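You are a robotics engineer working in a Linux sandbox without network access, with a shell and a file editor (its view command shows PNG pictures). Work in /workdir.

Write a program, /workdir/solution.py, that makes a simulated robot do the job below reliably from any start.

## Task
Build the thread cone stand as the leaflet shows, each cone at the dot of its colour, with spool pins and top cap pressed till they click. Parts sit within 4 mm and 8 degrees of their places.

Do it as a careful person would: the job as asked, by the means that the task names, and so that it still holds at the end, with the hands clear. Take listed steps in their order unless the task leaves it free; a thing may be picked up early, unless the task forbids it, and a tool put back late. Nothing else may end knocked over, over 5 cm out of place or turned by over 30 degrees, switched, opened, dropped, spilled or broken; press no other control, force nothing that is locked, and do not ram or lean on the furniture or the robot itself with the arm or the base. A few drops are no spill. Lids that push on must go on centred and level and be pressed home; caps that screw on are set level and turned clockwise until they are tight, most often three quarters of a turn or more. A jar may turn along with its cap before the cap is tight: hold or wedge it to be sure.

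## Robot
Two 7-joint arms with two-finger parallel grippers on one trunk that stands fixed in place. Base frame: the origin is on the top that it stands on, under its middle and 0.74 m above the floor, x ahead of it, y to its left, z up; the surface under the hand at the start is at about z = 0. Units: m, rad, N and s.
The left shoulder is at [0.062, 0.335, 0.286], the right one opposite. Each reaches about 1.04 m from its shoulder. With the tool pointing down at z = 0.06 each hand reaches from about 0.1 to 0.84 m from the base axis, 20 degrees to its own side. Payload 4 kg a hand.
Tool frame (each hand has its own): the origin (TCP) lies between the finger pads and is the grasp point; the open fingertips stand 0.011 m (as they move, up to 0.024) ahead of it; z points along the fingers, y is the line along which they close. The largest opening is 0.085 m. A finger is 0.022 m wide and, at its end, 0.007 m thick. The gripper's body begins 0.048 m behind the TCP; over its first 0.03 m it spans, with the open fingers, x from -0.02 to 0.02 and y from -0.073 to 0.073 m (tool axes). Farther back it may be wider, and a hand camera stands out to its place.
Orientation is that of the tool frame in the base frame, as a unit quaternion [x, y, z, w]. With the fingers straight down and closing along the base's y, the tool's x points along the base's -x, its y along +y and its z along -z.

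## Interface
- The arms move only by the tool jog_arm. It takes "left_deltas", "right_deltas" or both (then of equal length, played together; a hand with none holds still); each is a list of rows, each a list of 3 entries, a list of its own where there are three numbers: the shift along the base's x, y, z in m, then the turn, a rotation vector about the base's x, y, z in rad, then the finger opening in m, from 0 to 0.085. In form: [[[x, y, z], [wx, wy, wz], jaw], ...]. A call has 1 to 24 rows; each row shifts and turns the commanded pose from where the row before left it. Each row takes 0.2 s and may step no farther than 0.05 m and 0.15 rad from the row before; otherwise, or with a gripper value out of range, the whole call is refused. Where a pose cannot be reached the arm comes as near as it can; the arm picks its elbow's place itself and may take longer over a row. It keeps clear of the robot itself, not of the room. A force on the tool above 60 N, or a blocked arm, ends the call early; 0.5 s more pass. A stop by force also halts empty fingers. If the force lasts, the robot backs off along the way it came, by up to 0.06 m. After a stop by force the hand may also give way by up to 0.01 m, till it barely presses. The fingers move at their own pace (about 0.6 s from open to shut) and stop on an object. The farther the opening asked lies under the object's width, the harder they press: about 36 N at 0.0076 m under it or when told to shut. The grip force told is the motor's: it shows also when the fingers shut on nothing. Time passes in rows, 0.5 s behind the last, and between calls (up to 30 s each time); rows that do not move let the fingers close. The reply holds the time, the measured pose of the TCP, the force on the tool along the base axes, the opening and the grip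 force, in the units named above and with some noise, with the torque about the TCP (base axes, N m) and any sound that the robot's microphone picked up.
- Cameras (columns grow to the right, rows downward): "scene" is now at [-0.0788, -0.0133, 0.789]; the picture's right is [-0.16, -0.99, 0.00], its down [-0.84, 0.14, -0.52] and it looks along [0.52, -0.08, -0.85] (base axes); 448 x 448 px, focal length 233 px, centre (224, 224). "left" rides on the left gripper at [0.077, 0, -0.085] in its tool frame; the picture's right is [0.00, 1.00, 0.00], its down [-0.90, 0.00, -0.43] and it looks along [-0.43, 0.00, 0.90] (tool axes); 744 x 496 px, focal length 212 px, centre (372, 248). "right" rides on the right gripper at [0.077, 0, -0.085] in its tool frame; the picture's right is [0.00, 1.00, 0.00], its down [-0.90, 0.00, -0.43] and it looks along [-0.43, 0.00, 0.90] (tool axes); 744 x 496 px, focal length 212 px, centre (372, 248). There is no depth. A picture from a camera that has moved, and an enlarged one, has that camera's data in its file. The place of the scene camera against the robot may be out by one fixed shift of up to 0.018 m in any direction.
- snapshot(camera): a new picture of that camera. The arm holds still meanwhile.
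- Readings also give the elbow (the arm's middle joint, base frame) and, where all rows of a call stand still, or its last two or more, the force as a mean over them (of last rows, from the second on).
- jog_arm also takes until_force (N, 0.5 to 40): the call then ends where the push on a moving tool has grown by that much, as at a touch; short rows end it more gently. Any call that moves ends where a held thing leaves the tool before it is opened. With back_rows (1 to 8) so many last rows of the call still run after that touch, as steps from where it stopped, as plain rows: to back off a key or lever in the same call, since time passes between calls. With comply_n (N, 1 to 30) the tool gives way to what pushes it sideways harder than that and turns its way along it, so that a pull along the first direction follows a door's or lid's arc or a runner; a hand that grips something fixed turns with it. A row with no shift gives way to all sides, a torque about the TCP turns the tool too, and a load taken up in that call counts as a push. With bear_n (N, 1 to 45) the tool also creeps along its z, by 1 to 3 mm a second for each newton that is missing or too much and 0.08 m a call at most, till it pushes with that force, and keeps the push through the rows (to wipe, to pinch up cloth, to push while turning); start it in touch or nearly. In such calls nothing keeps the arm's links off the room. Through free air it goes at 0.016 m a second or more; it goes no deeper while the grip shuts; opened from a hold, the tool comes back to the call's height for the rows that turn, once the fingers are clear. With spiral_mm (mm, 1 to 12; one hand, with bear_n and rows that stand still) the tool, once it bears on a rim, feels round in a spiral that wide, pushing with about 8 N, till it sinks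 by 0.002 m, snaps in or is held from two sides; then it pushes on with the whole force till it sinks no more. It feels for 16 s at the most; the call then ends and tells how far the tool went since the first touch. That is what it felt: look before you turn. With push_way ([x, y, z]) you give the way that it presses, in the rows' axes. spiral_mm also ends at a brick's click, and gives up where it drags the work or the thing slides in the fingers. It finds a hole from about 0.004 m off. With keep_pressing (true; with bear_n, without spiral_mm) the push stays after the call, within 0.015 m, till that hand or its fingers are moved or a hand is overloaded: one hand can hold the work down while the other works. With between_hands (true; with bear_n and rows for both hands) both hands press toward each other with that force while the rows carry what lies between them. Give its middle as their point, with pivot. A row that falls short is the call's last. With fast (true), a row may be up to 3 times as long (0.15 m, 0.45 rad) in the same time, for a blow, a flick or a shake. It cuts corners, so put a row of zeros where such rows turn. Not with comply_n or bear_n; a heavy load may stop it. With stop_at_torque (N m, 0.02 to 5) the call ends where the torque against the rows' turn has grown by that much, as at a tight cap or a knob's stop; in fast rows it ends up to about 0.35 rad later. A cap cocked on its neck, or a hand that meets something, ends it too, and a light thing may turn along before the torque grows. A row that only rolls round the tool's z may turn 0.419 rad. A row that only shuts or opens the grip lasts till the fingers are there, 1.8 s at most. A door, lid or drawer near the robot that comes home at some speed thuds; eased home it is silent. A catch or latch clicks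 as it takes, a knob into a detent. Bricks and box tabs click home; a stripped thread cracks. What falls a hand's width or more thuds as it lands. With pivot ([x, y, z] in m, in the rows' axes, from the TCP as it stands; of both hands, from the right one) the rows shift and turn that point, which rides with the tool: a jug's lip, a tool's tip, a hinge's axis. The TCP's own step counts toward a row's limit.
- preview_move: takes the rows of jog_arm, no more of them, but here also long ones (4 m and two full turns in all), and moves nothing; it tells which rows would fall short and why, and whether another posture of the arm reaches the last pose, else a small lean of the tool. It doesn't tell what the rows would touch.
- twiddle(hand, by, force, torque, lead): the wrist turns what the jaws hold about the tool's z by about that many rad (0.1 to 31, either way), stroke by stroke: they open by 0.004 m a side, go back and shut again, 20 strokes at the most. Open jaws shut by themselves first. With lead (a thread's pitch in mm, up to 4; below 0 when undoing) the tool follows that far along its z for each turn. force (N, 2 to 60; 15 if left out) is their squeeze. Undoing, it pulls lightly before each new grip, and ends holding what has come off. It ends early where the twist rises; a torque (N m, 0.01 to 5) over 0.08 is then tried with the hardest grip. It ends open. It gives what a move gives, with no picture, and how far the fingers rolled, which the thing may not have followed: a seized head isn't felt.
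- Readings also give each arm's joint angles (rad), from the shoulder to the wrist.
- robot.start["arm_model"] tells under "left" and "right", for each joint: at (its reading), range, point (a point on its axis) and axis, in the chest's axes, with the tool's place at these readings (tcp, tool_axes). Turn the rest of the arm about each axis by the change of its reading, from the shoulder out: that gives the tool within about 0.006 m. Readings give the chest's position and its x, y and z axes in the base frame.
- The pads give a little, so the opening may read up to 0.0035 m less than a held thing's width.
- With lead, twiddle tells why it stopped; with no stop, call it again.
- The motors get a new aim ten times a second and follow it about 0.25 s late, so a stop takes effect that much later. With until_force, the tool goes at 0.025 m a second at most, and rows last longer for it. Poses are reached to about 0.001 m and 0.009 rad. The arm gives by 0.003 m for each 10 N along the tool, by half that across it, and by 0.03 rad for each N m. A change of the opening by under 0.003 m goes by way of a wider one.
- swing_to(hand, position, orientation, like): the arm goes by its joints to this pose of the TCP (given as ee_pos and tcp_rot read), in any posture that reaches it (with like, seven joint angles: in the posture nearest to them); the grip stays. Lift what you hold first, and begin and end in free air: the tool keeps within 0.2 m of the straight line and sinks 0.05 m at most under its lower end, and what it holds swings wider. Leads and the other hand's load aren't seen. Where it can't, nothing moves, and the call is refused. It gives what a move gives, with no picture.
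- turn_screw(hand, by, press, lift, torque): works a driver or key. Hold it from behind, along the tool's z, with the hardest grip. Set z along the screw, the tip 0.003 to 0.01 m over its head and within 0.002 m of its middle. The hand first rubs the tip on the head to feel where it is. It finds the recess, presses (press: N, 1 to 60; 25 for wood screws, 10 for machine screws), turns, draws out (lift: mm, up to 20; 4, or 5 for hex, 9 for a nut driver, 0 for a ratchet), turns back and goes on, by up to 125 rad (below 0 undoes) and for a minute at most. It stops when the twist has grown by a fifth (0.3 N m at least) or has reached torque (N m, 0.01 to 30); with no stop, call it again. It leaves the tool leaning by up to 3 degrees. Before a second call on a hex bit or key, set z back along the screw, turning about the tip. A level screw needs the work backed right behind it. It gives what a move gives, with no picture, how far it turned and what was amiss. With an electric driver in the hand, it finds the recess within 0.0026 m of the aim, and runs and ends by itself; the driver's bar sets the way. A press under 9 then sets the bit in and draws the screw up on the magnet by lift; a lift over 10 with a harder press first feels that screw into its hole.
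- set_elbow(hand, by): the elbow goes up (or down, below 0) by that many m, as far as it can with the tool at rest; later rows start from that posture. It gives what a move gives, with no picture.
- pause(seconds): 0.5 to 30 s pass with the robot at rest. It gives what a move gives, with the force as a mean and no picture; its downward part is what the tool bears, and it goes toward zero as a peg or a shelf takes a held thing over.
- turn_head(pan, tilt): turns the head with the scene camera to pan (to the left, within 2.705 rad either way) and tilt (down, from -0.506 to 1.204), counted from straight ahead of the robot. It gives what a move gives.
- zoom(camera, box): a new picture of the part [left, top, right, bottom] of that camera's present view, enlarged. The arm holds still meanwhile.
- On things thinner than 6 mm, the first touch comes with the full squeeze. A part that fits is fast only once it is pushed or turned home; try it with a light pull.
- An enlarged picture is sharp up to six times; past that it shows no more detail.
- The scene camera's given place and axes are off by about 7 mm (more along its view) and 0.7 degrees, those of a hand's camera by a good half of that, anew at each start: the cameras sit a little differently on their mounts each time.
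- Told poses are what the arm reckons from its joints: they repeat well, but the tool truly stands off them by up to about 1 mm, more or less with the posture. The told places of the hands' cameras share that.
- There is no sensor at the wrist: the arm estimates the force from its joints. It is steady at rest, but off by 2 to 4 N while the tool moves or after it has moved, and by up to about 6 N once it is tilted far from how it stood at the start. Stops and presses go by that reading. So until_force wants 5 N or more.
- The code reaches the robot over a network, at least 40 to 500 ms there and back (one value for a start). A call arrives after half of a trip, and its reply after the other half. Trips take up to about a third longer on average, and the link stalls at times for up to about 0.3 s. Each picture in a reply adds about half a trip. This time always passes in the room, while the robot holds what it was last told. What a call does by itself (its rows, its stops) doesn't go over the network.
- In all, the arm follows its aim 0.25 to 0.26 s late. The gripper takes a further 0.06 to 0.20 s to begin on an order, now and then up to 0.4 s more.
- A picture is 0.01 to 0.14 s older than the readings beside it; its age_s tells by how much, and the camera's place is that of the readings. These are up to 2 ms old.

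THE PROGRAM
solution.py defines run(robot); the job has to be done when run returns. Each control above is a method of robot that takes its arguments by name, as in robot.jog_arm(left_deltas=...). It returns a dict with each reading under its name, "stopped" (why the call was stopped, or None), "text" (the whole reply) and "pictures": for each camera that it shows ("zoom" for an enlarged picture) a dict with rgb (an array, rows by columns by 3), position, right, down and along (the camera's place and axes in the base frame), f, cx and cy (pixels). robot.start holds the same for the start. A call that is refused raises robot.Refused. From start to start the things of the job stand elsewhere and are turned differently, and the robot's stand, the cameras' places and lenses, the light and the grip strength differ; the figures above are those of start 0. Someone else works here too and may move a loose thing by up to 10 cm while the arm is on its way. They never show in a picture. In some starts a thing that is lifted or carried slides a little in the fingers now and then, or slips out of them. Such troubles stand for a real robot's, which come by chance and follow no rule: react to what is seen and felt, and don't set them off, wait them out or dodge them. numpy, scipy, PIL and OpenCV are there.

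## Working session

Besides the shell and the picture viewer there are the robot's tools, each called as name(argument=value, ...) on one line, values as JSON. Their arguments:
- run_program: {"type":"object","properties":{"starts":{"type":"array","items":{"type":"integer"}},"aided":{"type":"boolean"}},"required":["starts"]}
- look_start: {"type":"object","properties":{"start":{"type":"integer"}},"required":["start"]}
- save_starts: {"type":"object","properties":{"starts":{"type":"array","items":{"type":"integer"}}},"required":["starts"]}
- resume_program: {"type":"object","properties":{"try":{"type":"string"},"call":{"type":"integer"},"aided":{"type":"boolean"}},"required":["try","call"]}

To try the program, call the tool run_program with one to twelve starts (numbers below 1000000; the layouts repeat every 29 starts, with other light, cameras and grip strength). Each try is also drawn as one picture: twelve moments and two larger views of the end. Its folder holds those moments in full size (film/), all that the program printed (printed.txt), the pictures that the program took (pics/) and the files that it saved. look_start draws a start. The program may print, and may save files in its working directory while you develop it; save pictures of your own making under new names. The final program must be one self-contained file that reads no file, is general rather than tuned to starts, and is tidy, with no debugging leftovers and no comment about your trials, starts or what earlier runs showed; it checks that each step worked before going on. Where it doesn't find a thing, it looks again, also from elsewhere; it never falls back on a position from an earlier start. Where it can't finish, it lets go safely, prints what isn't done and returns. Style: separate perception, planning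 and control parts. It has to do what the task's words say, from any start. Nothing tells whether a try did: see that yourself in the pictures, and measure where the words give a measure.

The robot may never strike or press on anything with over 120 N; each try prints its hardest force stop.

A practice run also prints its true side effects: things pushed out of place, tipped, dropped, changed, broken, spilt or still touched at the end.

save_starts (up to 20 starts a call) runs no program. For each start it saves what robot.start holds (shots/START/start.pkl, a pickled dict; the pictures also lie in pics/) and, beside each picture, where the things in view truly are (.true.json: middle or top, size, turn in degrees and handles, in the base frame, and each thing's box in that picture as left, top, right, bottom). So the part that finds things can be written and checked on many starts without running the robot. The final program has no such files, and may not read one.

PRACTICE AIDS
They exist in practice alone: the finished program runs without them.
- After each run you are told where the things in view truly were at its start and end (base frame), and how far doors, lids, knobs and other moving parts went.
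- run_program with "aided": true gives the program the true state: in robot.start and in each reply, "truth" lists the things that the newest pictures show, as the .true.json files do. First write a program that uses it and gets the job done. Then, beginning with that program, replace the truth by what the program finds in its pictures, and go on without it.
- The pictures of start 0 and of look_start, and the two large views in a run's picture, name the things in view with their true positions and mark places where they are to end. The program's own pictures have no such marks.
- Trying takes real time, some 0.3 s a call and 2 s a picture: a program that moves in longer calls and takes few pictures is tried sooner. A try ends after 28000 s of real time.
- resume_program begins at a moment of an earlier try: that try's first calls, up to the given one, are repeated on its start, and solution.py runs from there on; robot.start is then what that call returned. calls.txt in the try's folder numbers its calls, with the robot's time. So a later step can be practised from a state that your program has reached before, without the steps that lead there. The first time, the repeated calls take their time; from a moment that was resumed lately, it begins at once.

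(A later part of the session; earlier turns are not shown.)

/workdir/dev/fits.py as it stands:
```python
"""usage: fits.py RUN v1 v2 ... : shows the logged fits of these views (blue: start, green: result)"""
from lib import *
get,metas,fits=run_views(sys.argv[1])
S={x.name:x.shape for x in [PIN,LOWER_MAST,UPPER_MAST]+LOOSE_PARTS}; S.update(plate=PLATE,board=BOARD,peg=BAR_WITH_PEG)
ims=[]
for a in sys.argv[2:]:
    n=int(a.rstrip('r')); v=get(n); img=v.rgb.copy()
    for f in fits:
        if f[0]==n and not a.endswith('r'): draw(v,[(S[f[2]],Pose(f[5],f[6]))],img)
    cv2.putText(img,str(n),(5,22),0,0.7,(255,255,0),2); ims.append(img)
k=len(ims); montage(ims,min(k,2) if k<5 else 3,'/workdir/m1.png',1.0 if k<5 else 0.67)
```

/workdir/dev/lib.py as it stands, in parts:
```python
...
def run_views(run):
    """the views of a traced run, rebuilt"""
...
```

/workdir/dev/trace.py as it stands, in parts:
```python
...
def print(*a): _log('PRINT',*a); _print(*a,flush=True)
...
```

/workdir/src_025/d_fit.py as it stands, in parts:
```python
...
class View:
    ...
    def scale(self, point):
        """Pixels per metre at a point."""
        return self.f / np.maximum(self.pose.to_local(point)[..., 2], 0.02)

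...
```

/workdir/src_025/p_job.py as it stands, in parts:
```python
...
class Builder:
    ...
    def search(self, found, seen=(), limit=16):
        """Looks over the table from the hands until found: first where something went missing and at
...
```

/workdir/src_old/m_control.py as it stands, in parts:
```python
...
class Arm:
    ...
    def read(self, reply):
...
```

```bash
cd /workdir; for s in 69 47 48 41 45 31; do echo "== $s"; python3 dev/odd.py 025_start$s | cut -c1-190 | head -40; grep -h "fingertips\|skipped" runs/025_start$s/log.txt | tr '\n' ';' | cut -c1-400; echo; done
```

```text
== 69
##### 025_start69
  [124s c57] view_of [0.42 -0.02 0.01] v22
   [0.41 -0.06 0.01] v23   [0.42 0.02 0.01] v24   [0.42 0.06 0.01] v25   [0.21 -0.18 0.01] v26   [0.46 0.18 0.01] v27   [0.22 0.18 0.01] v28   [0.41 -0.26 0.01] v29  [227s c106] survey cpu 3
[337s c161] == STEP spool pin 0.048
  [366s c174] touch_down 2.9 gauge
[582s c276] == STEP cone holder 0.118
  [665s c313] set_down right
[682s c321] == STEP yellow cone -0.118
  [709s c336] held v80 d [-0.9 0.1 4.8] rot [0. -0.2 0. ] sup 0.81
[865s c410] == STEP lower mast 0
  [917s c434] fit confirm lower mast v103 d [0.2 -2.5 4.3] rot [-0.1 0. -0. ] sup 0.92 shown 0.72
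[917s c434] == STEP mast joiner 0
  [953s c452] feel 6 True [0.5 -0.3 18.2] F [-0.4, 1.7, 1.4]
  [960s c453] feel 10 True [0.4 -0.1 -1.5] F [-2.5, 2.2, 2.7]
[1152s c542] == REVIEW
  [1168s c549] PRINT The stand is built.
  [1168s c549] end, cpu 125
[270s c125]   (press skipped);[273s c128]   fingertips 30;[288s c136]   fingertips done, clicked True tilt 0.0;[1134s c530]   (press skipped);[1138s c533]   fingertips 30;[1152s c541]   fingertips done, clicked True tilt 0.0;

== 47
##### 025_start47
  [71s c54] survey cpu 17.7 board [0.3562 -0.0206 0. ] -1.56 scene [-12.9 41.7 16.7] ['yellow cone', 'red cone', 'green cone', 'blue cone']
[71s c54] == STEP spool pin -0.118
  [122s c73] feel 6 True [-0.1 0.1 10.4] F [-0.9, 0.1, 0.2]
  [126s c74] feel 10 True [0.5 0.9 2.8] F [-1.0, 0.2, 0.4]
  [134s c81] feel 8 True [0.1 -0.4 10.2] F [-0.8, -0.5, 0.5]
[181s c110] == STEP spool pin 0.048
  [214s c129] feel 6 True [-0. 0.1 10.9] F [-0.3, -0.6, 1.8]
[230s c138] == STEP spool pin 0.118
  [263s c157] feel 6 True [0.1 0.1 11. ] F [0.0, 0.8, 0.4]
[591s c346] == STEP lower mast 0
  [615s c359] touch_down 2.0 gauge
[632s c369] == STEP mast joiner 0
  [664s c388] feel 6 True [0.7 -0. 17.4] F [-2.0, -0.5, 1.4]
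  [669s c389] feel 10 False [0.7 -0.1 -2.8] F [0.6, 0.2, 7.6]
[672s c392] == STEP upper mast 0
  [711s c414] fit confirm upper mast v100 d [0.1 -1.6 3.1] rot [-0.1 -0.1 -0. ] sup 0.64 shown 0.85
[796s c465] == REVIEW
  [807s c472] PRINT The stand is built.
  [807s c472] end, cpu 95
[126s c74]   (press skipped);[128s c77]   fingertips 30;[140s c85]   fingertips done, clicked True tilt 0.0;[781s c453]   (press skipped);[784s c456]   fingertips 30;[796s c464]   fingertips done, clicked True tilt 0.0;

== 48
##### 025_start48
  [59s c52] survey cpu 29.7 board [0.6178 0.0558 -0. ] -0.013 scene [2.6 -0.3 -12.6] ['yellow cone', 'red cone', 'green cone', 'blue cone']
[59s c52] == STEP spool pin -0.118
  [122s c71] feel 6 True [-0.4 0.2 10.6] F [0.8, -0.3, 1.2]
  [139s c82] feel 8 True [0.7 -0.1 11.1] F [-0.2, -0.7, -0.7]
[145s c87] == STEP spool pin -0.048
  [178s c106] feel 6 True [-0.1 0. 10.1] F [-0.6, 0.5, -1.0]
  [182s c107] feel 10 True [-0.1 -0.2 2.9] F [-0.1, 0.6, -0.1]
[230s c136] == STEP spool pin 0.118
  [234s c140] fit refit spool pin v38 d [1. 1.8 -0. ] rot [-0. 0. 0.] sup 0.30 shown 1.00
  [234s c140] take False width 0.0293 q [0.5 1. -0.1 0.9 -0. 0.6 0.2]
  [286s c171] feel 6 True [-0.2 0. 10.1] F [-0.5, -0.4, -1.3]
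  [290s c172] feel 10 True [-0.4 0. 3.4] F [0.1, 0.2, 0.6]
[328s c197] == STEP cone holder -0.048
  [348s c211] take False width 0.0608 q [1.1 1.1 0.4 0.8 -0.1 1. -0.9]
  [375s c228] forget cone holder(0.579,0.214,0.023 T0 r0.69)
  [408s c245] take False width 0.0605 q [0.8 1. -0.2 1. 0.2 1. -0.4]
  [428s c258] take False width 0.0605 q [0.7 1.1 -0.6 0.8 0.7 1.3 1.9]
  [447s c271] take False width 0.0601 q [0.8 1. -0.5 1. 0.9 1.1 1.7]
[550s c333] == STEP yellow cone -0.118
  [587s c356] held v93 d [-18.1 -0.9 26.7] rot [2.2 -0.4 1.3] sup 0.84
  [593s c359] held v94 d [-18.6 -1.1 26. ] rot [2.3 -0.6 1.4] sup 0.79
[604s c364] == STEP red cone -0.048
  [646s c393] PRINT Trouble: the seat of the red cone was not made out.
[649s c396] == STEP red cone -0.048
  [652s c399] held v105 d [-2.5 -0.4 4.5] rot [-0.2 -3.1 0.8] sup 0.85
  [654s c402] held v106 d [-2.6 0.1 4.5] rot [-0.2 -3. 0.8] sup 0.82
  [656s c405] held v107 d [-2.5 0.1 4.7] rot [-0.3 -3.1 0.8] sup 0.82
  [660s c408] held v108 d [-2.4 -0.2 5. ] rot [-0.2 -3. 0.9] sup 0.85
  [660s c408] fit sight_in spool pin v108 d [-1.2 -3.2 0. ] rot [-0. 0.1 -0. ] sup 0.75 shown 0.25
[670s c413] == STEP green cone 0.048
  [691s c429] fit sight_in spool pin v114 d [-0.1 -4.1 0. ] rot [0. -0. 0.] sup 0.80 shown 0.19
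[702s c434] == STEP blue cone 0.118
  [722s c449] fit sight_in spool pin v120 d [-0.5 -3.1 0. ] rot [-0. 0.1 0. ] sup 0.82 shown 0.47
[733s c454] == STEP lower mast 0
  [758s c470] fit sight_in plate v124 d [-3.3 -1.4 0. ] rot [0.2 0.1 -0.1] sup 0.71 shown 0.15
[850s c522] == STEP guide bar 0
  [874s c539] held v140 d [1.5 2. 3.8] rot [0.1 0.1 0.6] sup 0.87
[889s c545] == STEP top cap 0
  [913s c560] held v146 d [-0.4 -0.6 3.2] rot [0.1 -0.2 0.1] sup 0.87
[132s c75]   (press skipped);[134s c78]   fingertips 30;[145s c86]   fingertips done, clicked True tilt 0.0;[922s c563]   (press skipped);

== 41
##### 025_start41
  [59s c46] survey cpu 26.6 board [0.5715 0.0053 0. ] 0.011 scene [-1.2 -30.6 -12.7] ['yellow cone', 'red cone', 'green cone', 'blue cone']
[59s c46] == STEP spool pin -0.118
  [124s c66] feel 6 True [0.1 0.1 11.1] F [-0.5, -0.6, 1.4]
  [132s c70] feel 6 True [0.1 -1.1 10.9] F [-0.7, 1.1, 0.5]
  [141s c74] feel 6 True [0. 1.5 11.8] F [0.0, 1.7, -0.1]
  [149s c78] feel 6 True [1. -3.6 12.2] F [-1.6, 1.4, 0.7]
  [157s c82] feel 6 True [-1. 3.8 12. ] F [-2.2, 1.8, 0.3]
  [166s c86] feel 6 True [1.9 -0.3 12.1] F [0.1, 0.4, 0.4]
  [174s c90] feel 6 True [-1.9 0.7 12. ] F [-1.7, 1.1, -0.4]
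  [182s c94] feel 6 True [1.3 1.6 11.9] F [-0.4, 0.5, 1.5]
  [192s c98] feel 6 True [-1. -0.9 4.2] F [1.9, 2.0, 1.4]
  [200s c105] feel 8 True [0.5 -0.1 11.5] F [-2.2, 2.1, -0.3]
[207s c110] == STEP spool pin -0.048
  [244s c130] feel 6 True [-0.3 0.1 6.6] F [0.0, 3.0, -1.0]
  [247s c131] feel 10 True [-0.4 0.1 3.8] F [0.7, 2.0, 2.0]
[294s c160] == STEP spool pin 0.118
  [330s c179] feel 6 True [0.2 -0.6 7.5] F [-0.7, 1.4, 2.8]
  [333s c180] feel 10 True [0.1 -0.5 3.4] F [-0.3, 2.0, 2.6]
[372s c205] == STEP cone holder -0.048
  [394s c220] jog_arm {} ['heard: thud', 'stopped in row 7 (right hand): the held thing left the tool; the commanded pose is now the measured one']
  [396s c222] PRINT Trouble: the cone holder slipped out of the fingers.
[396s c222] == STEP cone holder -0.048
  [398s c225] view_of [0.29 -0.1 0.01] v49
[469s c266] == STEP cone holder 0.118
  [499s c281] set_down left
  [582s c328] set_down right
  [594s c334] feel 5 True [0.1 0.1 5. ] F [0.4, 2.1, 1.7]
  [623s c350] set_down right
  [629s c353] held v82 d [-1.7 -0.8 2.6] rot [0.3 4.6 0.1] sup 0.72
  [638s c356] feel 5 True [0.7 -0.3 4. ] F [0.1, 1.4, 2.3]
[897s c508] == STEP guide bar 0
  [914s c521] take False width 0.0425 q [-0.1 0.8 -0.3 1.5 0.3 0.9 -0.3]
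  [918s c524] forget guide bar(0.590,-0.270,0.005 T0 r0.87)
  [935s c536] set_down right
  [942s c540] held v130 d [-0.7 -0.6 2.6] rot [0. -2. -0.1] sup 0.84
[1034s c596] == REVIEW
  [1045s c603] PRINT The stand is built.
  [1045s c603] end, cpu 135
[192s c98]   (press skipped);[194s c101]   fingertips 30;[207s c109]   fingertips done, clicked True tilt 0.0;[1019s c584]   (press skipped);[1022s c587]   fingertips 30;[1034s c595]   fingertips done, clicked True tilt 0.0;

== 45
##### 025_start45
  [58s c48] survey cpu 23.3 board [0.57 0.0058 0. ] 0.006 scene [-2. -25. -10.5] ['yellow cone', 'red cone', 'green cone', 'blue cone']
[58s c48] == STEP spool pin -0.118
  [113s c64] held v24 d [-0.4 0.1 0.1] rot [0.1 -1.6 -0. ] sup 0.74
  [125s c70] fit confirm spool pin v25 d [-0.4 -0.8 3.4] rot [0.2 -0.4 0. ] sup 0.61 shown 0.88
[179s c103] == STEP spool pin 0.048
  [213s c122] feel 6 True [0.1 0.3 10.2] F [-0.2, 2.2, -1.2]
  [217s c123] feel 10 True [0.9 0.4 2.6] F [0.1, 0.2, 0.5]
[758s c442] == REVIEW
  [769s c448] PRINT The stand is built.
  [769s c448] end, cpu 100
[122s c67]   (press skipped);[125s c70]   fingertips 30;[137s c78]   fingertips done, clicked True tilt 0.0;[743s c430]   (press skipped);[746s c433]   fingertips 30;[758s c441]   fingertips done, clicked True tilt 0.0;

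== 31
##### 025_start31
  [101s c61] survey cpu 17.0 board [0.3553 -0.0199 0. ] -1.57 scene [11.1 24.1 13.8] ['yellow cone', 'red cone', 'green cone', 'blue cone']
[101s c61] == STEP spool pin -0.118
  [133s c64] forget blue cone(0.431,0.179,0.062 T0 r0.80)
[239s c116] == STEP spool pin 0.048
  [285s c136] feel 10 True [0.6 0.9 4.2] F [0.3, 0.4, -0.9]
[748s c355] == STEP mast joiner 0
  [773s c370] held v95 d [-0.2 0.3 3.8] rot [0. -0.2 -0.5] sup 0.74
  [783s c373] feel 6 True [0.7 -0.6 18.2] F [-0.3, -0.1, 2.2]
  [786s c374] feel 10 True [0.5 -0.3 18.2] F [-0.5, 0.0, 2.2]
  [786s c375] held v96 d [-0.4 0.5 3.2] rot [-0.4 -0.4 0.2] sup 0.75
  [802s c379] feel 6 True [0.2 1.3 -3.7] F [1.1, 0.4, 3.4]
[997s c466] == REVIEW
  [1014s c473] PRINT The stand is built.
  [1014s c473] end, cpu 97
[171s c80]   (press skipped);[174s c83]   fingertips 30;[189s c91]   fingertips done, clicked True tilt 0.0;[978s c454]   (press skipped);[981s c457]   fingertips 30;[997s c465]   fingertips done, clicked True tilt 0.0;
```

```bash
cd /workdir; sed -n '1,200p' runs/025_start41/log.txt | grep -v set_elbow | sed -n '1,45p' | cut -c1-200; echo; awk '/STEP cone holder -0.048/{p=1} /STEP green cone/{p=0} p' runs/025_start48/log.txt | grep -v set_elbow | cut -c1-170
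```

```text
[10s c15]    fit find_board board v0 d [ 5.8 -0.   3.1] rot [ 0.  -1.9  0.2] sup 0.74 shown 1.00
[10s c15]    fit find_stand board v0 d [ 3.3  0.4 -0.4] rot [ 0.4 -0.6  0.1] sup 0.61 shown 0.47
[10s c15]   put_plate [ 0.5776 -0.0237  0.006 ] -0.0058
[10s c15]   look left [ 0.578 -0.028  0.024]
[10s c15]   park right
[21s c21]   look left [ 0.578 -0.028  0.024]
[26s c25]   look left [ 0.578 -0.028  0.024]
[31s c29] calibrated left 3 [-2.7 -1.2  4.2] [-0.0001 -0.0063 -0.0011] plate [ 0.57  -0.02   0.006] -0.0035
[31s c29]   look right [ 0.578 -0.028  0.024]
[31s c29]   park left
[45s c36]   look right [ 0.578 -0.028  0.024]
[51s c41]   look right [ 0.578 -0.028  0.024]
[59s c46] calibrated right 3 [ 1.3 -0.9  1.8] [-0.0025  0.0019  0.0014] plate [ 0.57   -0.0192  0.006 ] 0.0001
[59s c46]   put_plate [ 0.57   -0.0196  0.006 ] 0.0001
[59s c46]   put_plate [ 0.57   -0.0196  0.006 ] 0.0001
[59s c46] survey cpu 26.6 board [0.5715 0.0053 0.    ] 0.011 scene [ -1.2 -30.6 -12.7] ['yellow cone', 'red cone', 'green cone', 'blue cone']
[59s c46] things: guide bar(0.515,-0.108,0.011 T0 r0.72) blue cone(0.379,0.133,0.062 T0 r0.78) green cone(0.252,0.068,0.062 T0 r0.79) red cone(0.869,0.047,0.062 T0 r0.81) yellow cone(0.758,0.161,0.062
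[59s c46] == STEP spool pin -0.118
[59s c46]   choose spool pin(0.445,0.099,0.050 T0 r1.00) insp right cost 0.0 pitch 0 tooltilt 0 open 0.029 hold [ 0.   0.  68.2]  cpu 1.2
[93s c50]    fit refit spool pin v23 d [-0.8  1.5 -0.1] rot [ 0.  -0.1 -0. ] sup 0.79 shown 0.75
[102s c55]   take True width 0.0089 q [ 0.7  0.8 -0.3  1.3  0.2  1.1  1.4]
[114s c59]    feel 6 True [-0.2  0.  14. ] F [0.2, 0.3, -0.5]
[115s c60]    touch_down 0.0 gauge
[116s c63]    held v24 d [-0.7 -0.8 -0.1] rot [-0.1 -0.3  0. ] sup 0.64
[116s c63]    fit sight_in plate v24 d [-0.2  0.6  0.2] rot [-0.  -0.1  0.1] sup 0.81 shown 0.24
[124s c66]    feel 6 True [ 0.1  0.1 11.1] F [-0.5, -0.6, 1.4]
[132s c70]    feel 6 True [ 0.1 -1.1 10.9] F [-0.7, 1.1, 0.5]
[141s c74]    feel 6 True [ 0.   1.5 11.8] F [0.0, 1.7, -0.1]
[149s c78]    feel 6 True [ 1.  -3.6 12.2] F [-1.6, 1.4, 0.7]
[157s c82]    feel 6 True [-1.   3.8 12. ] F [-2.2, 1.8, 0.3]
[166s c86]    feel 6 True [ 1.9 -0.3 12.1] F [0.1, 0.4, 0.4]
[174s c90]    feel 6 True [-1.9  0.7 12. ] F [-1.7, 1.1, -0.4]
[182s c94]    feel 6 True [ 1.3  1.6 11.9] F [-0.4, 0.5, 1.5]
[192s c98]    feel 6 True [-1.  -0.9  4.2] F [1.9, 2.0, 1.4]
[192s c98]   slide_in True q [ 0.6  0.7 -0.2  1.6  0.2  0.8  1. ]
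[192s c98]   (press skipped)
[194s c101]    fit confirm spool pin v25 d [-0.  -0.8  0.1] rot [ 0.1 -0.4 -0. ] sup 0.53 shown 0.76
[194s c101]   fingertips 30
[200s c105]    feel 8 True [ 0.5 -0.1 11.5] F [-2.2, 2.1, -0.3]
[203s c106]     jog_arm {'until_force': 30} ['heard: snap']
[207s c109]   fingertips done, clicked True tilt 0.0
[207s c110]    fit confirm spool pin v26 d [-0.1 -0.  -0.3] rot [-0.   0.5  0. ] sup 0.73 shown 0.75
[207s c110] == STEP spool pin -0.048
[207s c110]   choose spool pin(0.495,0.099,0.050 T0 r1.00) insp right cost 0.1 pitch 0 tooltilt 0 open 0.029 hold [ 0.   0.  68.2]  cpu 1.3
[213s c115]    fit refit spool pin v28 d [-0.8  1.7  0. ] rot [ 0. -0. -0.] sup 0.77 shown 0.75

[328s c197] == STEP cone holder -0.048
[328s c197]   choose cone holder(0.582,0.214,0.023 T0 r0.78)  right cost 2.7 pitch -24 tooltilt 24 open 0.060 hold [ 9.9  0.  41.3]  cpu 1.8
[328s c197]   look right [0.582 0.214 0.023]
[333s c201]   inspected v55 cone holder(0.579,0.214,0.023 T0 r0.69) cpu 0.3
[333s c201]   choose cone holder(0.579,0.214,0.023 T0 r0.69) insp right cost 3.1 pitch -24 tooltilt 24 open 0.060 hold [11.   0.  43.6]  cpu 1.9
[338s c205]    fit refit cone holder v57 d [ 1.1  0.5 -0.6] rot [ 0. -0.  0.] sup 0.80 shown 0.50
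[348s c211]   take False width 0.0608 q [ 1.1  1.1  0.4  0.8 -0.1  1.  -0.9]
[348s c211]   choose cone holder(0.579,0.214,0.023 T0 r0.69)  left cost 3.2 pitch 0 tooltilt 0 open 0.060 hold [ 0.   0.  34.5]  cpu 1.8
[348s c211]   look left [0.579 0.214 0.023]
[348s c211]   park right
[375s c228]   forget cone holder(0.579,0.214,0.023 T0 r0.69) 
[375s c228]   choose cone holder(0.535,0.189,0.023 T1 r0.84)  right cost 2.6 pitch -12 tooltilt 11 open 0.060 hold [ 6.   0.  47.3]  cpu 1.5
[375s c228]   look right [0.535 0.189 0.023]
[375s c228]   park left
[393s c236]   inspected v60 cone holder(0.535,0.190,0.023 T1 r0.74) cpu 0.6
[393s c236]   choose cone holder(0.535,0.190,0.023 T1 r0.74) insp right cost 2.2 pitch -12 tooltilt 12 open 0.060 hold [ 6.   0.  47.3]  cpu 1.3
[399s c240]    fit refit cone holder v62 d [-0.8  1.9 -0.4] rot [ 0.3  0.1 -0. ] sup 0.61 shown 0.80
[408s c245]   take False width 0.0605 q [ 0.8  1.  -0.2  1.   0.2  1.  -0.4]
[408s c245]   choose cone holder(0.535,0.190,0.023 T1 r0.74)  right cost 2.3 pitch 12 tooltilt 11 open 0.060 hold [-6.   0.  47.3]  cpu 1.3
[408s c245]   look right [0.535 0.19  0.023]
[414s c249]   inspected v64 cone holder(0.534,0.195,0.023 T0 r0.72) cpu 0.5
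[414s c249]   choose cone holder(0.534,0.195,0.023 T0 r0.72) insp right cost 2.1 pitch 12 tooltilt 12 open 0.060 hold [-6.   0.  47.3]  cpu 1.7
[420s c253]    fit refit cone holder v66 d [ 0.7 -1.4 -0.4] rot [0.  0.2 0. ] sup 0.59 shown 0.81
[428s c258]   take False width 0.0605 q [ 0.7  1.1 -0.6  0.8  0.7  1.3  1.9]
[428s c258]   choose cone holder(0.534,0.195,0.023 T0 r0.72)  right cost 2.9 pitch 24 tooltilt 24 open 0.060 hold [-6.3  0.  47.9]  cpu 1.7
[428s c258]   look right [0.534 0.195 0.023]
[432s c262]   inspected v68 cone holder(0.534,0.198,0.023 T0 r0.70) cpu 0.2
[432s c262]   choose cone holder(0.534,0.198,0.023 T0 r0.70) insp right cost 2.9 pitch 24 tooltilt 24 open 0.060 hold [-6.3  0.  47.9]  cpu 1.8
[437s c266]    fit refit cone holder v70 d [ 0.8 -1.4 -0.2] rot [-0.   0.1 -0. ] sup 0.63 shown 0.81
[447s c271]   take False width 0.0601 q [ 0.8  1.  -0.5  1.   0.9  1.1  1.7]
[447s c271]   choose cone holder(0.534,0.198,0.023 T0 r0.70)  right cost 3.2 pitch 12 tooltilt 12 open 0.060 hold [-6.   0.  47.3]  cpu 1.9
[447s c271]   look right [0.534 0.198 0.023]
[451s c275]   inspected v72 cone holder(0.534,0.200,0.023 T0 r0.75) cpu 0.3
[451s c275]   choose cone holder(0.534,0.200,0.023 T0 r0.75) insp right cost 3.1 pitch -12 tooltilt 12 open 0.060 hold [ 2.2  0.  29.2]  cpu 1.8
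[458s c279]    fit refit cone holder v74 d [ 0.5 -2.3 -0.3] rot [0.  0.2 0. ] sup 0.55 shown 0.81
[465s c283]   take True width 0.0402 q [ 0.6  1.2 -0.6  0.8  0.3  1.2  0.9]
[469s c286]    held v75 d [-1.9 -1.   0.7] rot [-0.  -0.3 -0. ] sup 0.67
[469s c286]    fit sight_in spool pin v75 d [ 0.5 -0.3  0. ] rot [-0.   0.2 -0. ] sup 0.57 shown 1.00
[477s c288]    feel 6 True [-0.4  0.1 -1.1] F [0.0, -0.7, 0.5]
[477s c288]   slide_in True q [ 0.5  0.9 -0.2  1.4  0.3  0.7 -0.3]
[479s c291]    fit confirm cone holder v76 d [-0.3 -0.1 -1.5] rot [-0.1 -0.1  0. ] sup 0.54 shown 0.74
[479s c291] == STEP cone holder 0.048
[479s c291]   choose cone holder(0.684,-0.206,0.017 T0 r0.80)  right cost 1.0 pitch -12 tooltilt 12 open 0.060 hold [ 2.2  0.  29.2]  cpu 1.5
[479s c291]   look right [ 0.684 -0.206  0.017]
[484s c295]   inspected v78 cone holder(0.689,-0.206,0.017 T0 r0.71) cpu 0.2
[484s c295]   choose cone holder(0.689,-0.206,0.017 T0 r0.71) insp right cost 1.0 pitch -12 tooltilt 12 open 0.060 hold [ 2.2  0.  29.2]  cpu 1.8
[492s c299]    fit refit cone holder v80 d [ 0.1  0.1 -0.6] rot [-0. -0.  0.] sup 0.56 shown 1.00
[499s c303]   take True width 0.0394 q [ 0.2  0.9 -0.1  1.3  0.1  0.7 -0.3]
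[503s c306]    held v81 d [-0.5 -1.3  0.4] rot [-0.2 -0.1 -0. ] sup 0.81
[503s c306]    fit sight_in spool pin v81 d [ 0.3 -0.6  0. ] rot [-0.   0.1  0. ] sup 0.54 shown 0.64
[510s c308]    feel 6 True [-0.6  0.  -1.1] F [0.0, 0.7, 0.6]
[510s c308]   slide_in True q [ 0.5  1.  -0.1  1.   0.2  0.9 -0.4]
[513s c311]    fit confirm cone holder v82 d [ 0.1 -0.4 -1.4] rot [-0.1 -0.   0. ] sup 0.55 shown 0.73
[513s c311] == STEP cone holder 0.118
[513s c311]   choose cone holder(0.262,0.107,0.017 T1 r0.84)  right cost 1.6 pitch -24 tooltilt 23 open 0.060 hold [ 4.3  0.  28.6]  cpu 1.5
[513s c311]   look right [0.262 0.107 0.017]
[520s c315]   inspected v84 cone holder(0.260,0.100,0.017 T1 r0.74) cpu 0.6
[520s c315]   choose cone holder(0.260,0.100,0.017 T1 r0.74) insp right cost 1.6 pitch -24 tooltilt 25 open 0.060 hold [ 4.3  0.  28.6]  cpu 1.5
[526s c319]    fit refit cone holder v86 d [-0.5  2.6 -0.7] rot [0. 0. 0.] sup 0.53 shown 1.00
[533s c323]   take True width 0.0402 q [ 1.5  0.7  0.2  1.9  0.6  0.6 -2. ]
[539s c327]    held v87 d [-1.2 -0.8  0.1] rot [-0.3 -1.3 -0.1] sup 0.70
[539s c327]    fit sight_in spool pin v87 d [-0.5 -0.5  0. ] rot [-0.1 -0.1 -0. ] sup 0.65 shown 0.20
[546s c329]    feel 6 False [ 0.6  0.3 -1.5] F [-0.7, -0.2, 1.7]
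[546s c329]   slide_in True q [ 0.6  1.1  0.   1.   0.4  0.8 -0.8]
[550s c333]    fit confirm cone holder v88 d [ 1.   0.6 -1.7] rot [ 0.3  0.2 -0. ] sup 0.66 shown 0.71
[550s c333] == STEP yellow cone -0.118
[550s c333]   choose yellow cone(0.867,0.188,0.062 T1 r0.83)  left cost 4.1 pitch -35 tooltilt 35 open 0.068 hold [ 5.3  0.  90.6]  cpu 0.9
[550s c333]   look left [0.867 0.188 0.06 ]
[550s c333]   park right
[567s c341]   inspected v90 yellow cone(0.866,0.188,0.062 T1 r0.68) cpu 0.3
[567s c341]   choose yellow cone(0.866,0.188,0.062 T1 r0.68) insp left cost 3.6 pitch -35 tooltilt 34 open 0.068 hold [ 5.3  0.  90.6]  cpu 1.1
[570s c345]    fit refit yellow cone v92 d [0.8 0.1 0.2] rot [-0.1 -0.5 -0. ] sup 0.75 shown 0.67
[580s c350]   take True width 0.0343 q [ 0.   1.  -0.2  0.9 -0.2  0.6  0.6]
[587s c356]    held v93 d [-18.1  -0.9  26.7] rot [ 2.2 -0.4  1.3] sup 0.84
[593s c359]    held v94 d [-18.6  -1.1  26. ] rot [ 2.3 -0.6  1.4] sup 0.79
[593s c359]    fit sight_in spool pin v94 d [-0.1 -0.8  0. ] rot [-0.   0.1 -0. ] sup 0.70 shown 0.46
[601s c361]    feel 6 True [ 0.6 -0.7  0. ] F [-2.5, -0.7, 1.1]
[601s c361]   slide_in True q [-0.1  0.6 -0.5  1.9 -0.6  0.5  1.5]
[604s c364]    fit confirm yellow cone v95 d [ 0.6  0.1 -0.2] rot [ 0.2 -0.   0. ] sup 0.75 shown 0.69
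[604s c364] == STEP red cone -0.048
[604s c364]   choose red cone(0.944,0.030,0.062 T0 r0.85)  right cost 5.6 pitch -55 tooltilt 55 open 0.068 hold [14.7  0.  93.3]  cpu 0.4
[604s c364]   look right [0.944 0.03  0.06 ]
[604s c364]   park left
[618s c371]   inspected v97 red cone(0.950,0.034,0.062 T1 r0.82) cpu 0.7
[618s c371]   choose red cone(0.950,0.034,0.062 T1 r0.82) insp right cost 4.9 pitch -55 tooltilt 56 open 0.068 hold [14.7  0.  93.3]  cpu 0.6
[624s c376]    fit refit yellow cone v99 d [-2.1 -0.9 -0.3] rot [-0.2  0.2  0. ] sup 0.77 shown 0.95
[631s c380]   take True width 0.046 q [ 0.3  1.3 -0.3  0.7 -0.   0.3  0.3]
[637s c383]    held v100 d [-0.6  2.   0.3] rot [-0.6 -0.8 -0.8] sup 0.85
[637s c383]    fit sight_in spool pin v100 d [0. 0. 0.] rot [0. 0. 0.] sup 0.00 shown 0.00
[639s c386]    held v101 d [-0.4  1.8  0.3] rot [-0.5 -0.8 -0.7] sup 0.85
[639s c386]    fit sight_in spool pin v101 d [0. 0. 0.] rot [0. 0. 0.] sup 0.00 shown 0.00
[642s c389]    held v102 d [-0.5  1.9  0.8] rot [-0.5 -0.8 -0.7] sup 0.83
[642s c389]    fit sight_in spool pin v102 d [0. 0. 0.] rot [0. 0. 0.] sup 0.00 shown 0.00
[644s c392]    held v103 d [-0.4  1.6  0.4] rot [-0.5 -0.8 -0.7] sup 0.84
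[644s c392]    fit sight_in spool pin v103 d [0. 0. 0.] rot [0. 0. 0.] sup 0.00 shown 0.00
[646s c393] PRINT Trouble: the seat of the red cone was not made out.
[646s c393]   look right [0.621 0.027 0.024]
[649s c396]    fit check_plate plate v104 d [1.3 3.2 0. ] rot [0. 0. 0.] sup 0.96 shown 0.70
[649s c396]    fit check_plate plate v104 d [-0. -0. -0.] rot [ 0.  0. -0.] sup 0.96 shown 0.70
[649s c396]   put_plate [0.6222 0.0342 0.006 ] -0.0144
[649s c396] == STEP red cone -0.048
[652s c399]    held v105 d [-2.5 -0.4  4.5] rot [-0.2 -3.1  0.8] sup 0.85
[652s c399]    fit sight_in spool pin v105 d [0. 0. 0.] rot [0. 0. 0.] sup 0.00 shown 0.00
[654s c402]    held v106 d [-2.6  0.1  4.5] rot [-0.2 -3.   0.8] sup 0.82
[654s c402]    fit sight_in spool pin v106 d [0. 0. 0.] rot [0. 0. 0.] sup 0.00 shown 0.00
[656s c405]    held v107 d [-2.5  0.1  4.7] rot [-0.3 -3.1  0.8] sup 0.82
[656s c405]    fit sight_in spool pin v107 d [0. 0. 0.] rot [0. 0. 0.] sup 0.00 shown 0.00
[660s c408]    held v108 d [-2.4 -0.2  5. ] rot [-0.2 -3.   0.9] sup 0.85
[660s c408]    fit sight_in spool pin v108 d [-1.2 -3.2  0. ] rot [-0.   0.1 -0. ] sup 0.75 shown 0.25
[667s c410]    feel 6 True [ 0.3  0.  -1.1] F [0.2, -1.5, -0.3]
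[667s c410]   slide_in True q [-0.1  1.4 -0.9  0.9 -0.1  1.3  1.8]
[670s c413]    fit confirm yellow cone v109 d [-1.1  0.1 -0.5] rot [0.2 0.7 0. ] sup 0.83 shown 0.97
```

```bash
cd /workdir; python3 - <<'EOF'
import glob,re
for f in sorted(glob.glob('runs/02[0-5]_start*/log.txt')):
    step=None; seq=[]; ins=False
    for l in open(f):
        if '== STEP' in l: step=l.split('STEP')[1].strip()
        if 'fit sight_in' in l: seq=[]; ins=True; si=l.split(' d ')[1].split(' rot')[0]
        m=re.search(r'feel (\d+) (\w+) \[(.*?)\]',l)
        if m and ins: seq.append((m.group(1),[float(x) for x in m.group(3).split()]))
        if 'slide_in' in l and ins:
            ins=False
            if sum(a=='6' for a,_ in seq)>1 : print(f[5:17],step,'|',' '.join(f"{a}:({v[0]:.0f},{v[1]:.0f},{v[2]})" for a,v in seq)[:200])
EOF
```

```text
020_start10/ spool pin 0.118 | 6:(0,1,11.0) 6:(-1,-1,4.6)
020_start10/ cone holder 0.118 | 6:(1,0,38.4) 10:(2,-0,36.6) 6:(-0,1,24.6) 10:(0,-0,0.8)
020_start4/l spool pin -0.118 | 6:(-0,-0,11.3) 6:(0,2,10.5) 6:(-0,-2,11.9) 6:(0,4,12.0) 6:(0,-4,11.9) 6:(-1,1,4.1)
020_start4/l spool pin -0.048 | 6:(0,0,10.8) 6:(-0,1,4.1)
020_start4/l spool pin 0.048 | 6:(-0,0,12.3) 6:(-1,1,5.9) 10:(-0,1,4.6)
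020_start4/l spool pin 0.118 | 6:(-0,0,11.0) 6:(-1,1,4.5)
020_start7/l spool pin 0.118 | 6:(0,-0,11.0) 6:(-0,1,4.2)
020_start7/l mast joiner 0 | 6:(1,-1,20.9) 6:(0,2,-1.0)
020_start9/l mast joiner 0 | 6:(1,0,19.1) 10:(1,0,18.9) 6:(0,-2,-1.2)
021_start0/l spool pin -0.048 | 6:(-0,-0,11.3) 6:(-0,-1,4.3)
021_start0/l spool pin 0.048 | 6:(0,0,10.9) 6:(-1,-1,4.4)
021_start0/l spool pin 0.118 | 6:(0,1,11.7) 6:(-1,-0,4.3)
021_start11/ spool pin 0.048 | 6:(0,-0,11.0) 6:(-1,-1,4.5)
024_start0/l spool pin -0.118 | 6:(1,-1,10.8) 6:(0,-1,4.4)
024_start0/l spool pin -0.048 | 6:(0,-0,10.8) 6:(-0,-1,3.4)
024_start0/l spool pin 0.118 | 6:(0,0,11.4) 6:(-1,-1,4.2)
024_start11/ spool pin 0.048 | 6:(-0,0,10.8) 6:(-1,-1,7.4) 10:(-1,-1,3.3)
024_start19/ spool pin -0.048 | 6:(-0,0,11.3) 6:(-1,-0,4.4)
024_start37/ spool pin 0.048 | 6:(0,-0,11.1) 6:(-0,-1,4.5)
024_start37/ red cone -0.048 | 6:(-0,0,6.3) 10:(0,-0,6.0) 6:(1,-1,6.0) 10:(2,-1,6.0) 6:(-1,1,6.2) 10:(-1,1,6.2) 6:(2,-2,5.9) 10:(3,-2,5.5) 6:(-3,3,37.4) 10:(-2,2,6.4) 6:(1,1,6.1) 10:(2,0,6.0) 6:(-2,0,6.2) 10:(-1,-0,6.0) 6:(-0,2,6.2
024_start37/ top cap 0 | 6:(0,1,11.9) 10:(0,0,11.8) 6:(1,-1,12.3) 10:(1,-1,12.3) 6:(-2,2,11.9) 10:(-2,2,11.9) 6:(-0,-0,11.9) 10:(0,-0,11.8) 6:(-3,4,11.7) 10:(-3,4,11.7) 6:(1,0,12.3) 10:(1,1,12.2) 6:(-1,-0,11.9) 10:(-1,-0,11.9
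024_start37/ top cap 0 | 6:(1,1,11.5) 10:(1,1,11.5) 6:(1,-0,11.9) 10:(1,-0,11.9) 6:(-1,2,11.9) 10:(-1,3,11.8) 6:(1,-2,11.8) 10:(2,-2,11.7) 6:(-2,3,11.3) 10:(-2,4,11.2) 6:(2,-0,11.6) 10:(2,1,11.7) 6:(-2,0,11.7) 10:(-2,1,11.6) 
024_start40/ blue cone 0.118 | 6:(1,-1,9.6) 10:(1,-1,9.5) 6:(-1,0,10.1) 10:(0,-0,9.7) 6:(3,-2,9.6) 10:(2,-2,9.5) 6:(3,-1,44.4) 10:(3,-1,9.7) 6:(4,-2,10.3) 10:(4,-3,10.2) 6:(-0,-2,44.2) 10:(0,-1,9.8) 6:(2,0,10.1) 10:(1,0,10.0) 6:(1,
024_start7/l spool pin -0.048 | 6:(0,0,11.2) 6:(-1,1,4.0)
024_start7/l spool pin 0.048 | 6:(-0,-0,10.7) 6:(-1,1,4.0)
025_start31/ mast joiner 0 | 6:(1,-1,18.2) 10:(0,-0,18.2) 6:(0,1,-3.7)
025_start41/ spool pin -0.118 | 6:(0,0,11.1) 6:(0,-1,10.9) 6:(0,2,11.8) 6:(1,-4,12.2) 6:(-1,4,12.0) 6:(2,-0,12.1) 6:(-2,1,12.0) 6:(1,2,11.9) 6:(-1,-1,4.2)
025_start47/ spool pin 0.048 | 6:(-0,0,10.9) 6:(-1,-1,4.4)
025_start47/ spool pin 0.118 | 6:(0,0,11.0) 6:(-1,-0,4.1)
025_start48/ spool pin -0.118 | 6:(-0,0,10.6) 6:(-1,-1,3.8)
025_start48/ upper mast 0 | 6:(1,1,-0.2) 6:(0,0,-0.1)
```

```bash
cd /workdir/dev; python3 fits.py 025_start48 100 101 103 105 107 108
```

```text
(no output)
```

View /workdir/m1.png

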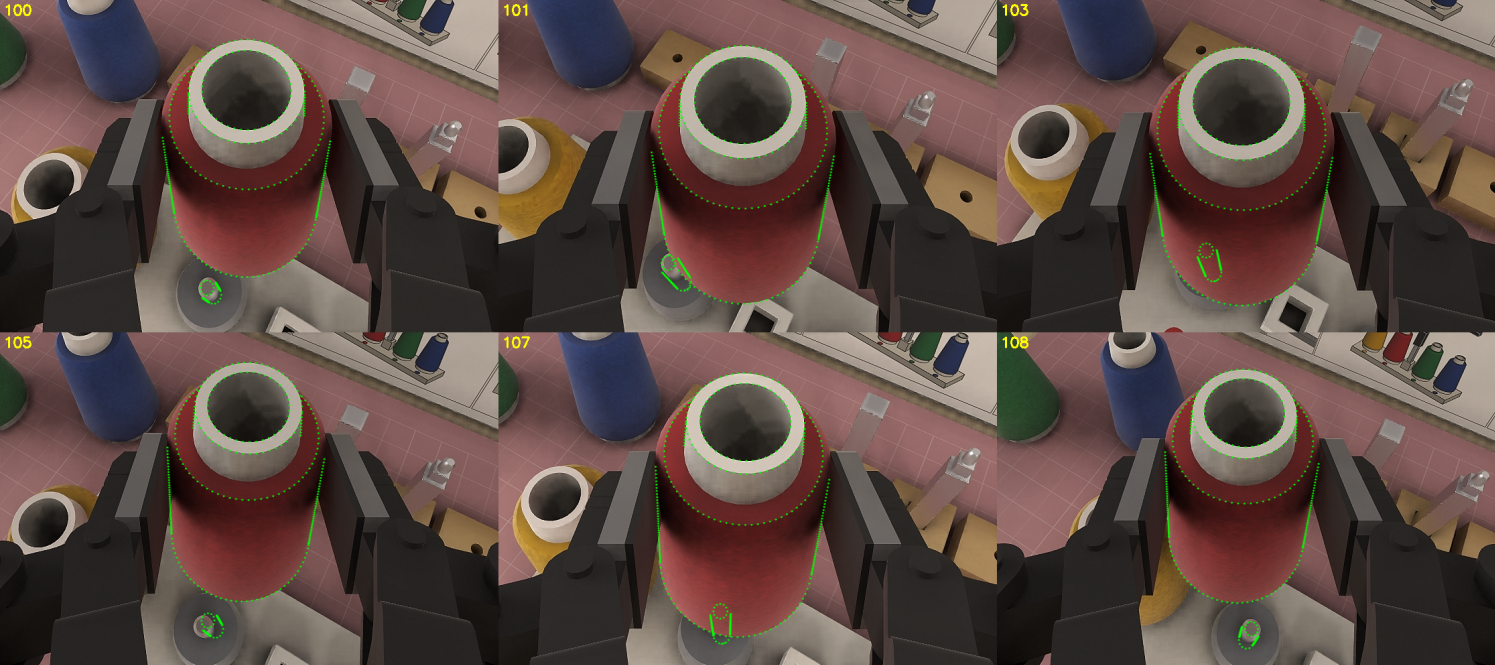

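```bash
cd /workdir/dev; sed -n '118,262p' ../src/b_geometry.py; python3 fits.py 025_start41 24 29 34 39 | head; python3 - <<'EOF'
exec(open('/workdir/dev/lib.py').read())
g,m,f=run_views('024_start18'); v=g(26); Image.fromarray(cv2.resize(v.rgb[120:270,150:375],None,fx=4,fy=4,interpolation=cv2.INTER_CUBIC)).save('/workdir/m2.png'); print(v.scale(np.array([0.335,0.1,0.03])))
EOF
```

```text
def outline(corners):
    """The sides of a closed polygon, as pairs of end points."""
    return list(zip(corners, np.roll(corners, -1, axis=0)))


class Solid:
    """A convex body, with the straight edges, rims and cone walls that show in a picture."""

    def __init__(self, corners, lines=(), rings=(), walls=()):
        self.corners = np.asarray(corners, float)
        hull = ConvexHull(self.corners)
        self.planes, self.triangles = np.unique(hull.equations.round(7), axis=0), self.corners[hull.simplices]
        self.lines, self.rings, self.walls = list(lines), list(rings), list(walls)

    def distance(self, points):
        """A lower bound of each point's distance from the body; below 0 inside it."""
        return (points @ self.planes[:, :3].T + self.planes[:, 3]).max(axis=-1)

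    def hides(self, points, eye, skin):
        """Whether the body, grown by skin, lies between each point and the eye."""
        start = points @ self.planes[:, :3].T + self.planes[:, 3] - skin
        slope = (eye - points) @ self.planes[:, :3].T
        cross = -start / np.where(np.abs(slope) < 1e-12, 1e-12, slope)
        enter = np.where(slope < 0, cross, 0).max(axis=-1).clip(0)
        leave = np.where(slope >= 0, cross, 1).min(axis=-1).clip(None, 1)
        return enter < leave

    def surface(self, spacing):
        """Points spread over the surface; corners come first."""
        count = int(np.ptp(self.corners, axis=0).max() / spacing * 1.5) + 1
        shares = np.array([(i, j, count - i - j) for i in range(count + 1) for j in range(count + 1 - i)]) / count
        points = np.r_[self.corners, (shares @ self.triangles).reshape(-1, 3)]
        return points[np.unique(np.rint(points / spacing), axis=0, return_index=True)[1]]


def block(hx, hy, z0, z1, centre=(0, 0)):
    low, high = rectangle(hx, hy, z0, centre), rectangle(hx, hy, z1, centre)
    return Solid(np.r_[low, high], lines=outline(low) + outline(high) + list(zip(low, high)))


def turned(profile, rims=(0, -1), count=24):
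    """A convex body of revolution from (radius, z) pairs; rims lists the ones with a sharp edge."""
    return Solid(np.concatenate([circle(r, z, count) for r, z in profile]),
                 rings=[(*profile[i], 0, 0) for i in rims], walls=list(zip(profile, profile[1:])))


def prism(half_x, profile):
    return Solid([(x, y, z) for x in (-half_x, half_x) for y, z in profile])


def rod(a, b, radius):
    """A thick straight piece with rounded ends."""
    ball = np.concatenate([circle(0.7, -0.7, 4), circle(1, 0, 8), circle(0.7, 0.7, 4), [Z, -Z]]) * radius
    return Solid(np.r_[ball + a, ball + b])


class Shape:
    """A rigid thing: solids and marks (circles and lines on their faces), z up from its foot."""

    def __init__(self, solids, rings=(), lines=()):
        self.solids = solids
        self.rings = [r for s in solids for r in s.rings] + list(rings)
        self.lines = [line for s in solids for line in s.lines] + list(lines)
        self.walls = [w for s in solids for w in s.walls]
        self.corners = np.concatenate([s.corners for s in solids])
        self.height = self.corners[:, 2].max()
        self.middle = Z * self.height / 2
        self.radius = np.linalg.norm(self.corners - self.middle, axis=1).max()

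    def surface(self):
        return np.concatenate([s.surface(0.005) for s in self.solids])

    def ends(self):
        """The shape with only those of its edges that run across its axis."""
        shape = copy.copy(self)
        shape.walls, shape.lines = [], [(a, b) for a, b in self.lines if a[2] == b[2]]
        return shape

    def edges(self, eye, spacing):
        """Points along the edges that show from the eye (own frame), and their directions."""
        lines = list(self.lines)
        for (r0, z0), (r1, z1) in self.walls:
            cosine = (r0 + (r1 - r0) * (eye[2] - z0) / (z1 - z0)) / max(np.hypot(*eye[:2]), 1e-9)
            if abs(cosine) < 1:
                for a in np.arctan2(eye[1], eye[0]) + np.array([-1, 1]) * np.arccos(cosine):
                    out = np.array([np.cos(a), np.sin(a), 0])
                    lines.append((r0 * out + z0 * Z, r1 * out + z1 * Z))
        points, directions = [], []
        for a, b in lines:
            count = int(np.clip(np.linalg.norm(b - a) / spacing, 2, 40))
            points.append(a + np.outer((np.arange(count) + 0.7) / (count + 0.4), b - a))
            directions.append(np.tile(unit(b - a), (count, 1)))
        for r, z, x, y in self.rings:
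            ring = circle(r, z, int(np.clip(2 * np.pi * r / spacing, 12, 90)), (x, y))
            points.append(ring)
            directions.append(np.cross(Z, ring - [x, y, z]) / r)
        points, directions = np.concatenate(points), np.concatenate(directions)
        shown = ~self.hides(points, eye, -0.00005)
        return points[shown], directions[shown]

    def hides(self, points, eye, skin):
        return np.any([s.hides(points, eye, skin) for s in self.solids], axis=0)

    def distance(self, points):
        return np.min([s.distance(points) for s in self.solids], axis=0)


class Relief:
    """The height of what stands on each spot of the table; bodies are (shape, pose) pairs."""

    CORNER, EXTENT = np.array([-0.3, -1.0]), np.array([1.6, 2.0])

    def __init__(self, bodies, margin, floor=0.0):
        self.cell = max(0.0015, margin / 4)
        self.heights = np.full((self.EXTENT / self.cell).astype(int), floor + margin, np.float32)
        for shape, pose in bodies:
            for solid in shape.solids:
                self._raise(solid, pose, margin)

    def _index(self, points):
        return np.rint((points[..., :2] - self.CORNER) / self.cell).astype(int).clip(0, np.add(self.heights.shape, -1))

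    def _raise(self, solid, pose, margin):
        corners = pose.to_world(solid.corners)
        low, high = self._index(corners.min(axis=0) - margin), self._index(corners.max(axis=0) + margin) + 1
        x, y = (self.CORNER[i] + self.cell * np.arange(low[i], high[i]) for i in (0, 1))
        normals = solid.planes[:, :3] @ pose.R.T
        rise = np.where(np.abs(normals[:, 2]) < 1e-6, 1e-6, normals[:, 2])
        z = (margin - solid.planes[:, 3] + normals @ pose.p
             - x[:, None, None] * normals[:, 0] - y[:, None] * normals[:, 1]) / rise
        top = np.minimum(z[..., rise > 0].min(axis=-1), corners[:, 2].max() + margin)
        patch = self.heights[low[0]:high[0], low[1]:high[1]]
        np.maximum(patch, np.where(top > z[..., rise < 0].max(axis=-1), top, 0), out=patch)

    def under(self, points):
        index = self._index(points)
        return self.heights[index[..., 0], index[..., 1]]

    def lack(self, points):
        """How far each set of points must rise to be clear; below 0 where it is."""
        return (self.under(points) - points[..., 2]).max(axis=-1)


6074.368341927759
```

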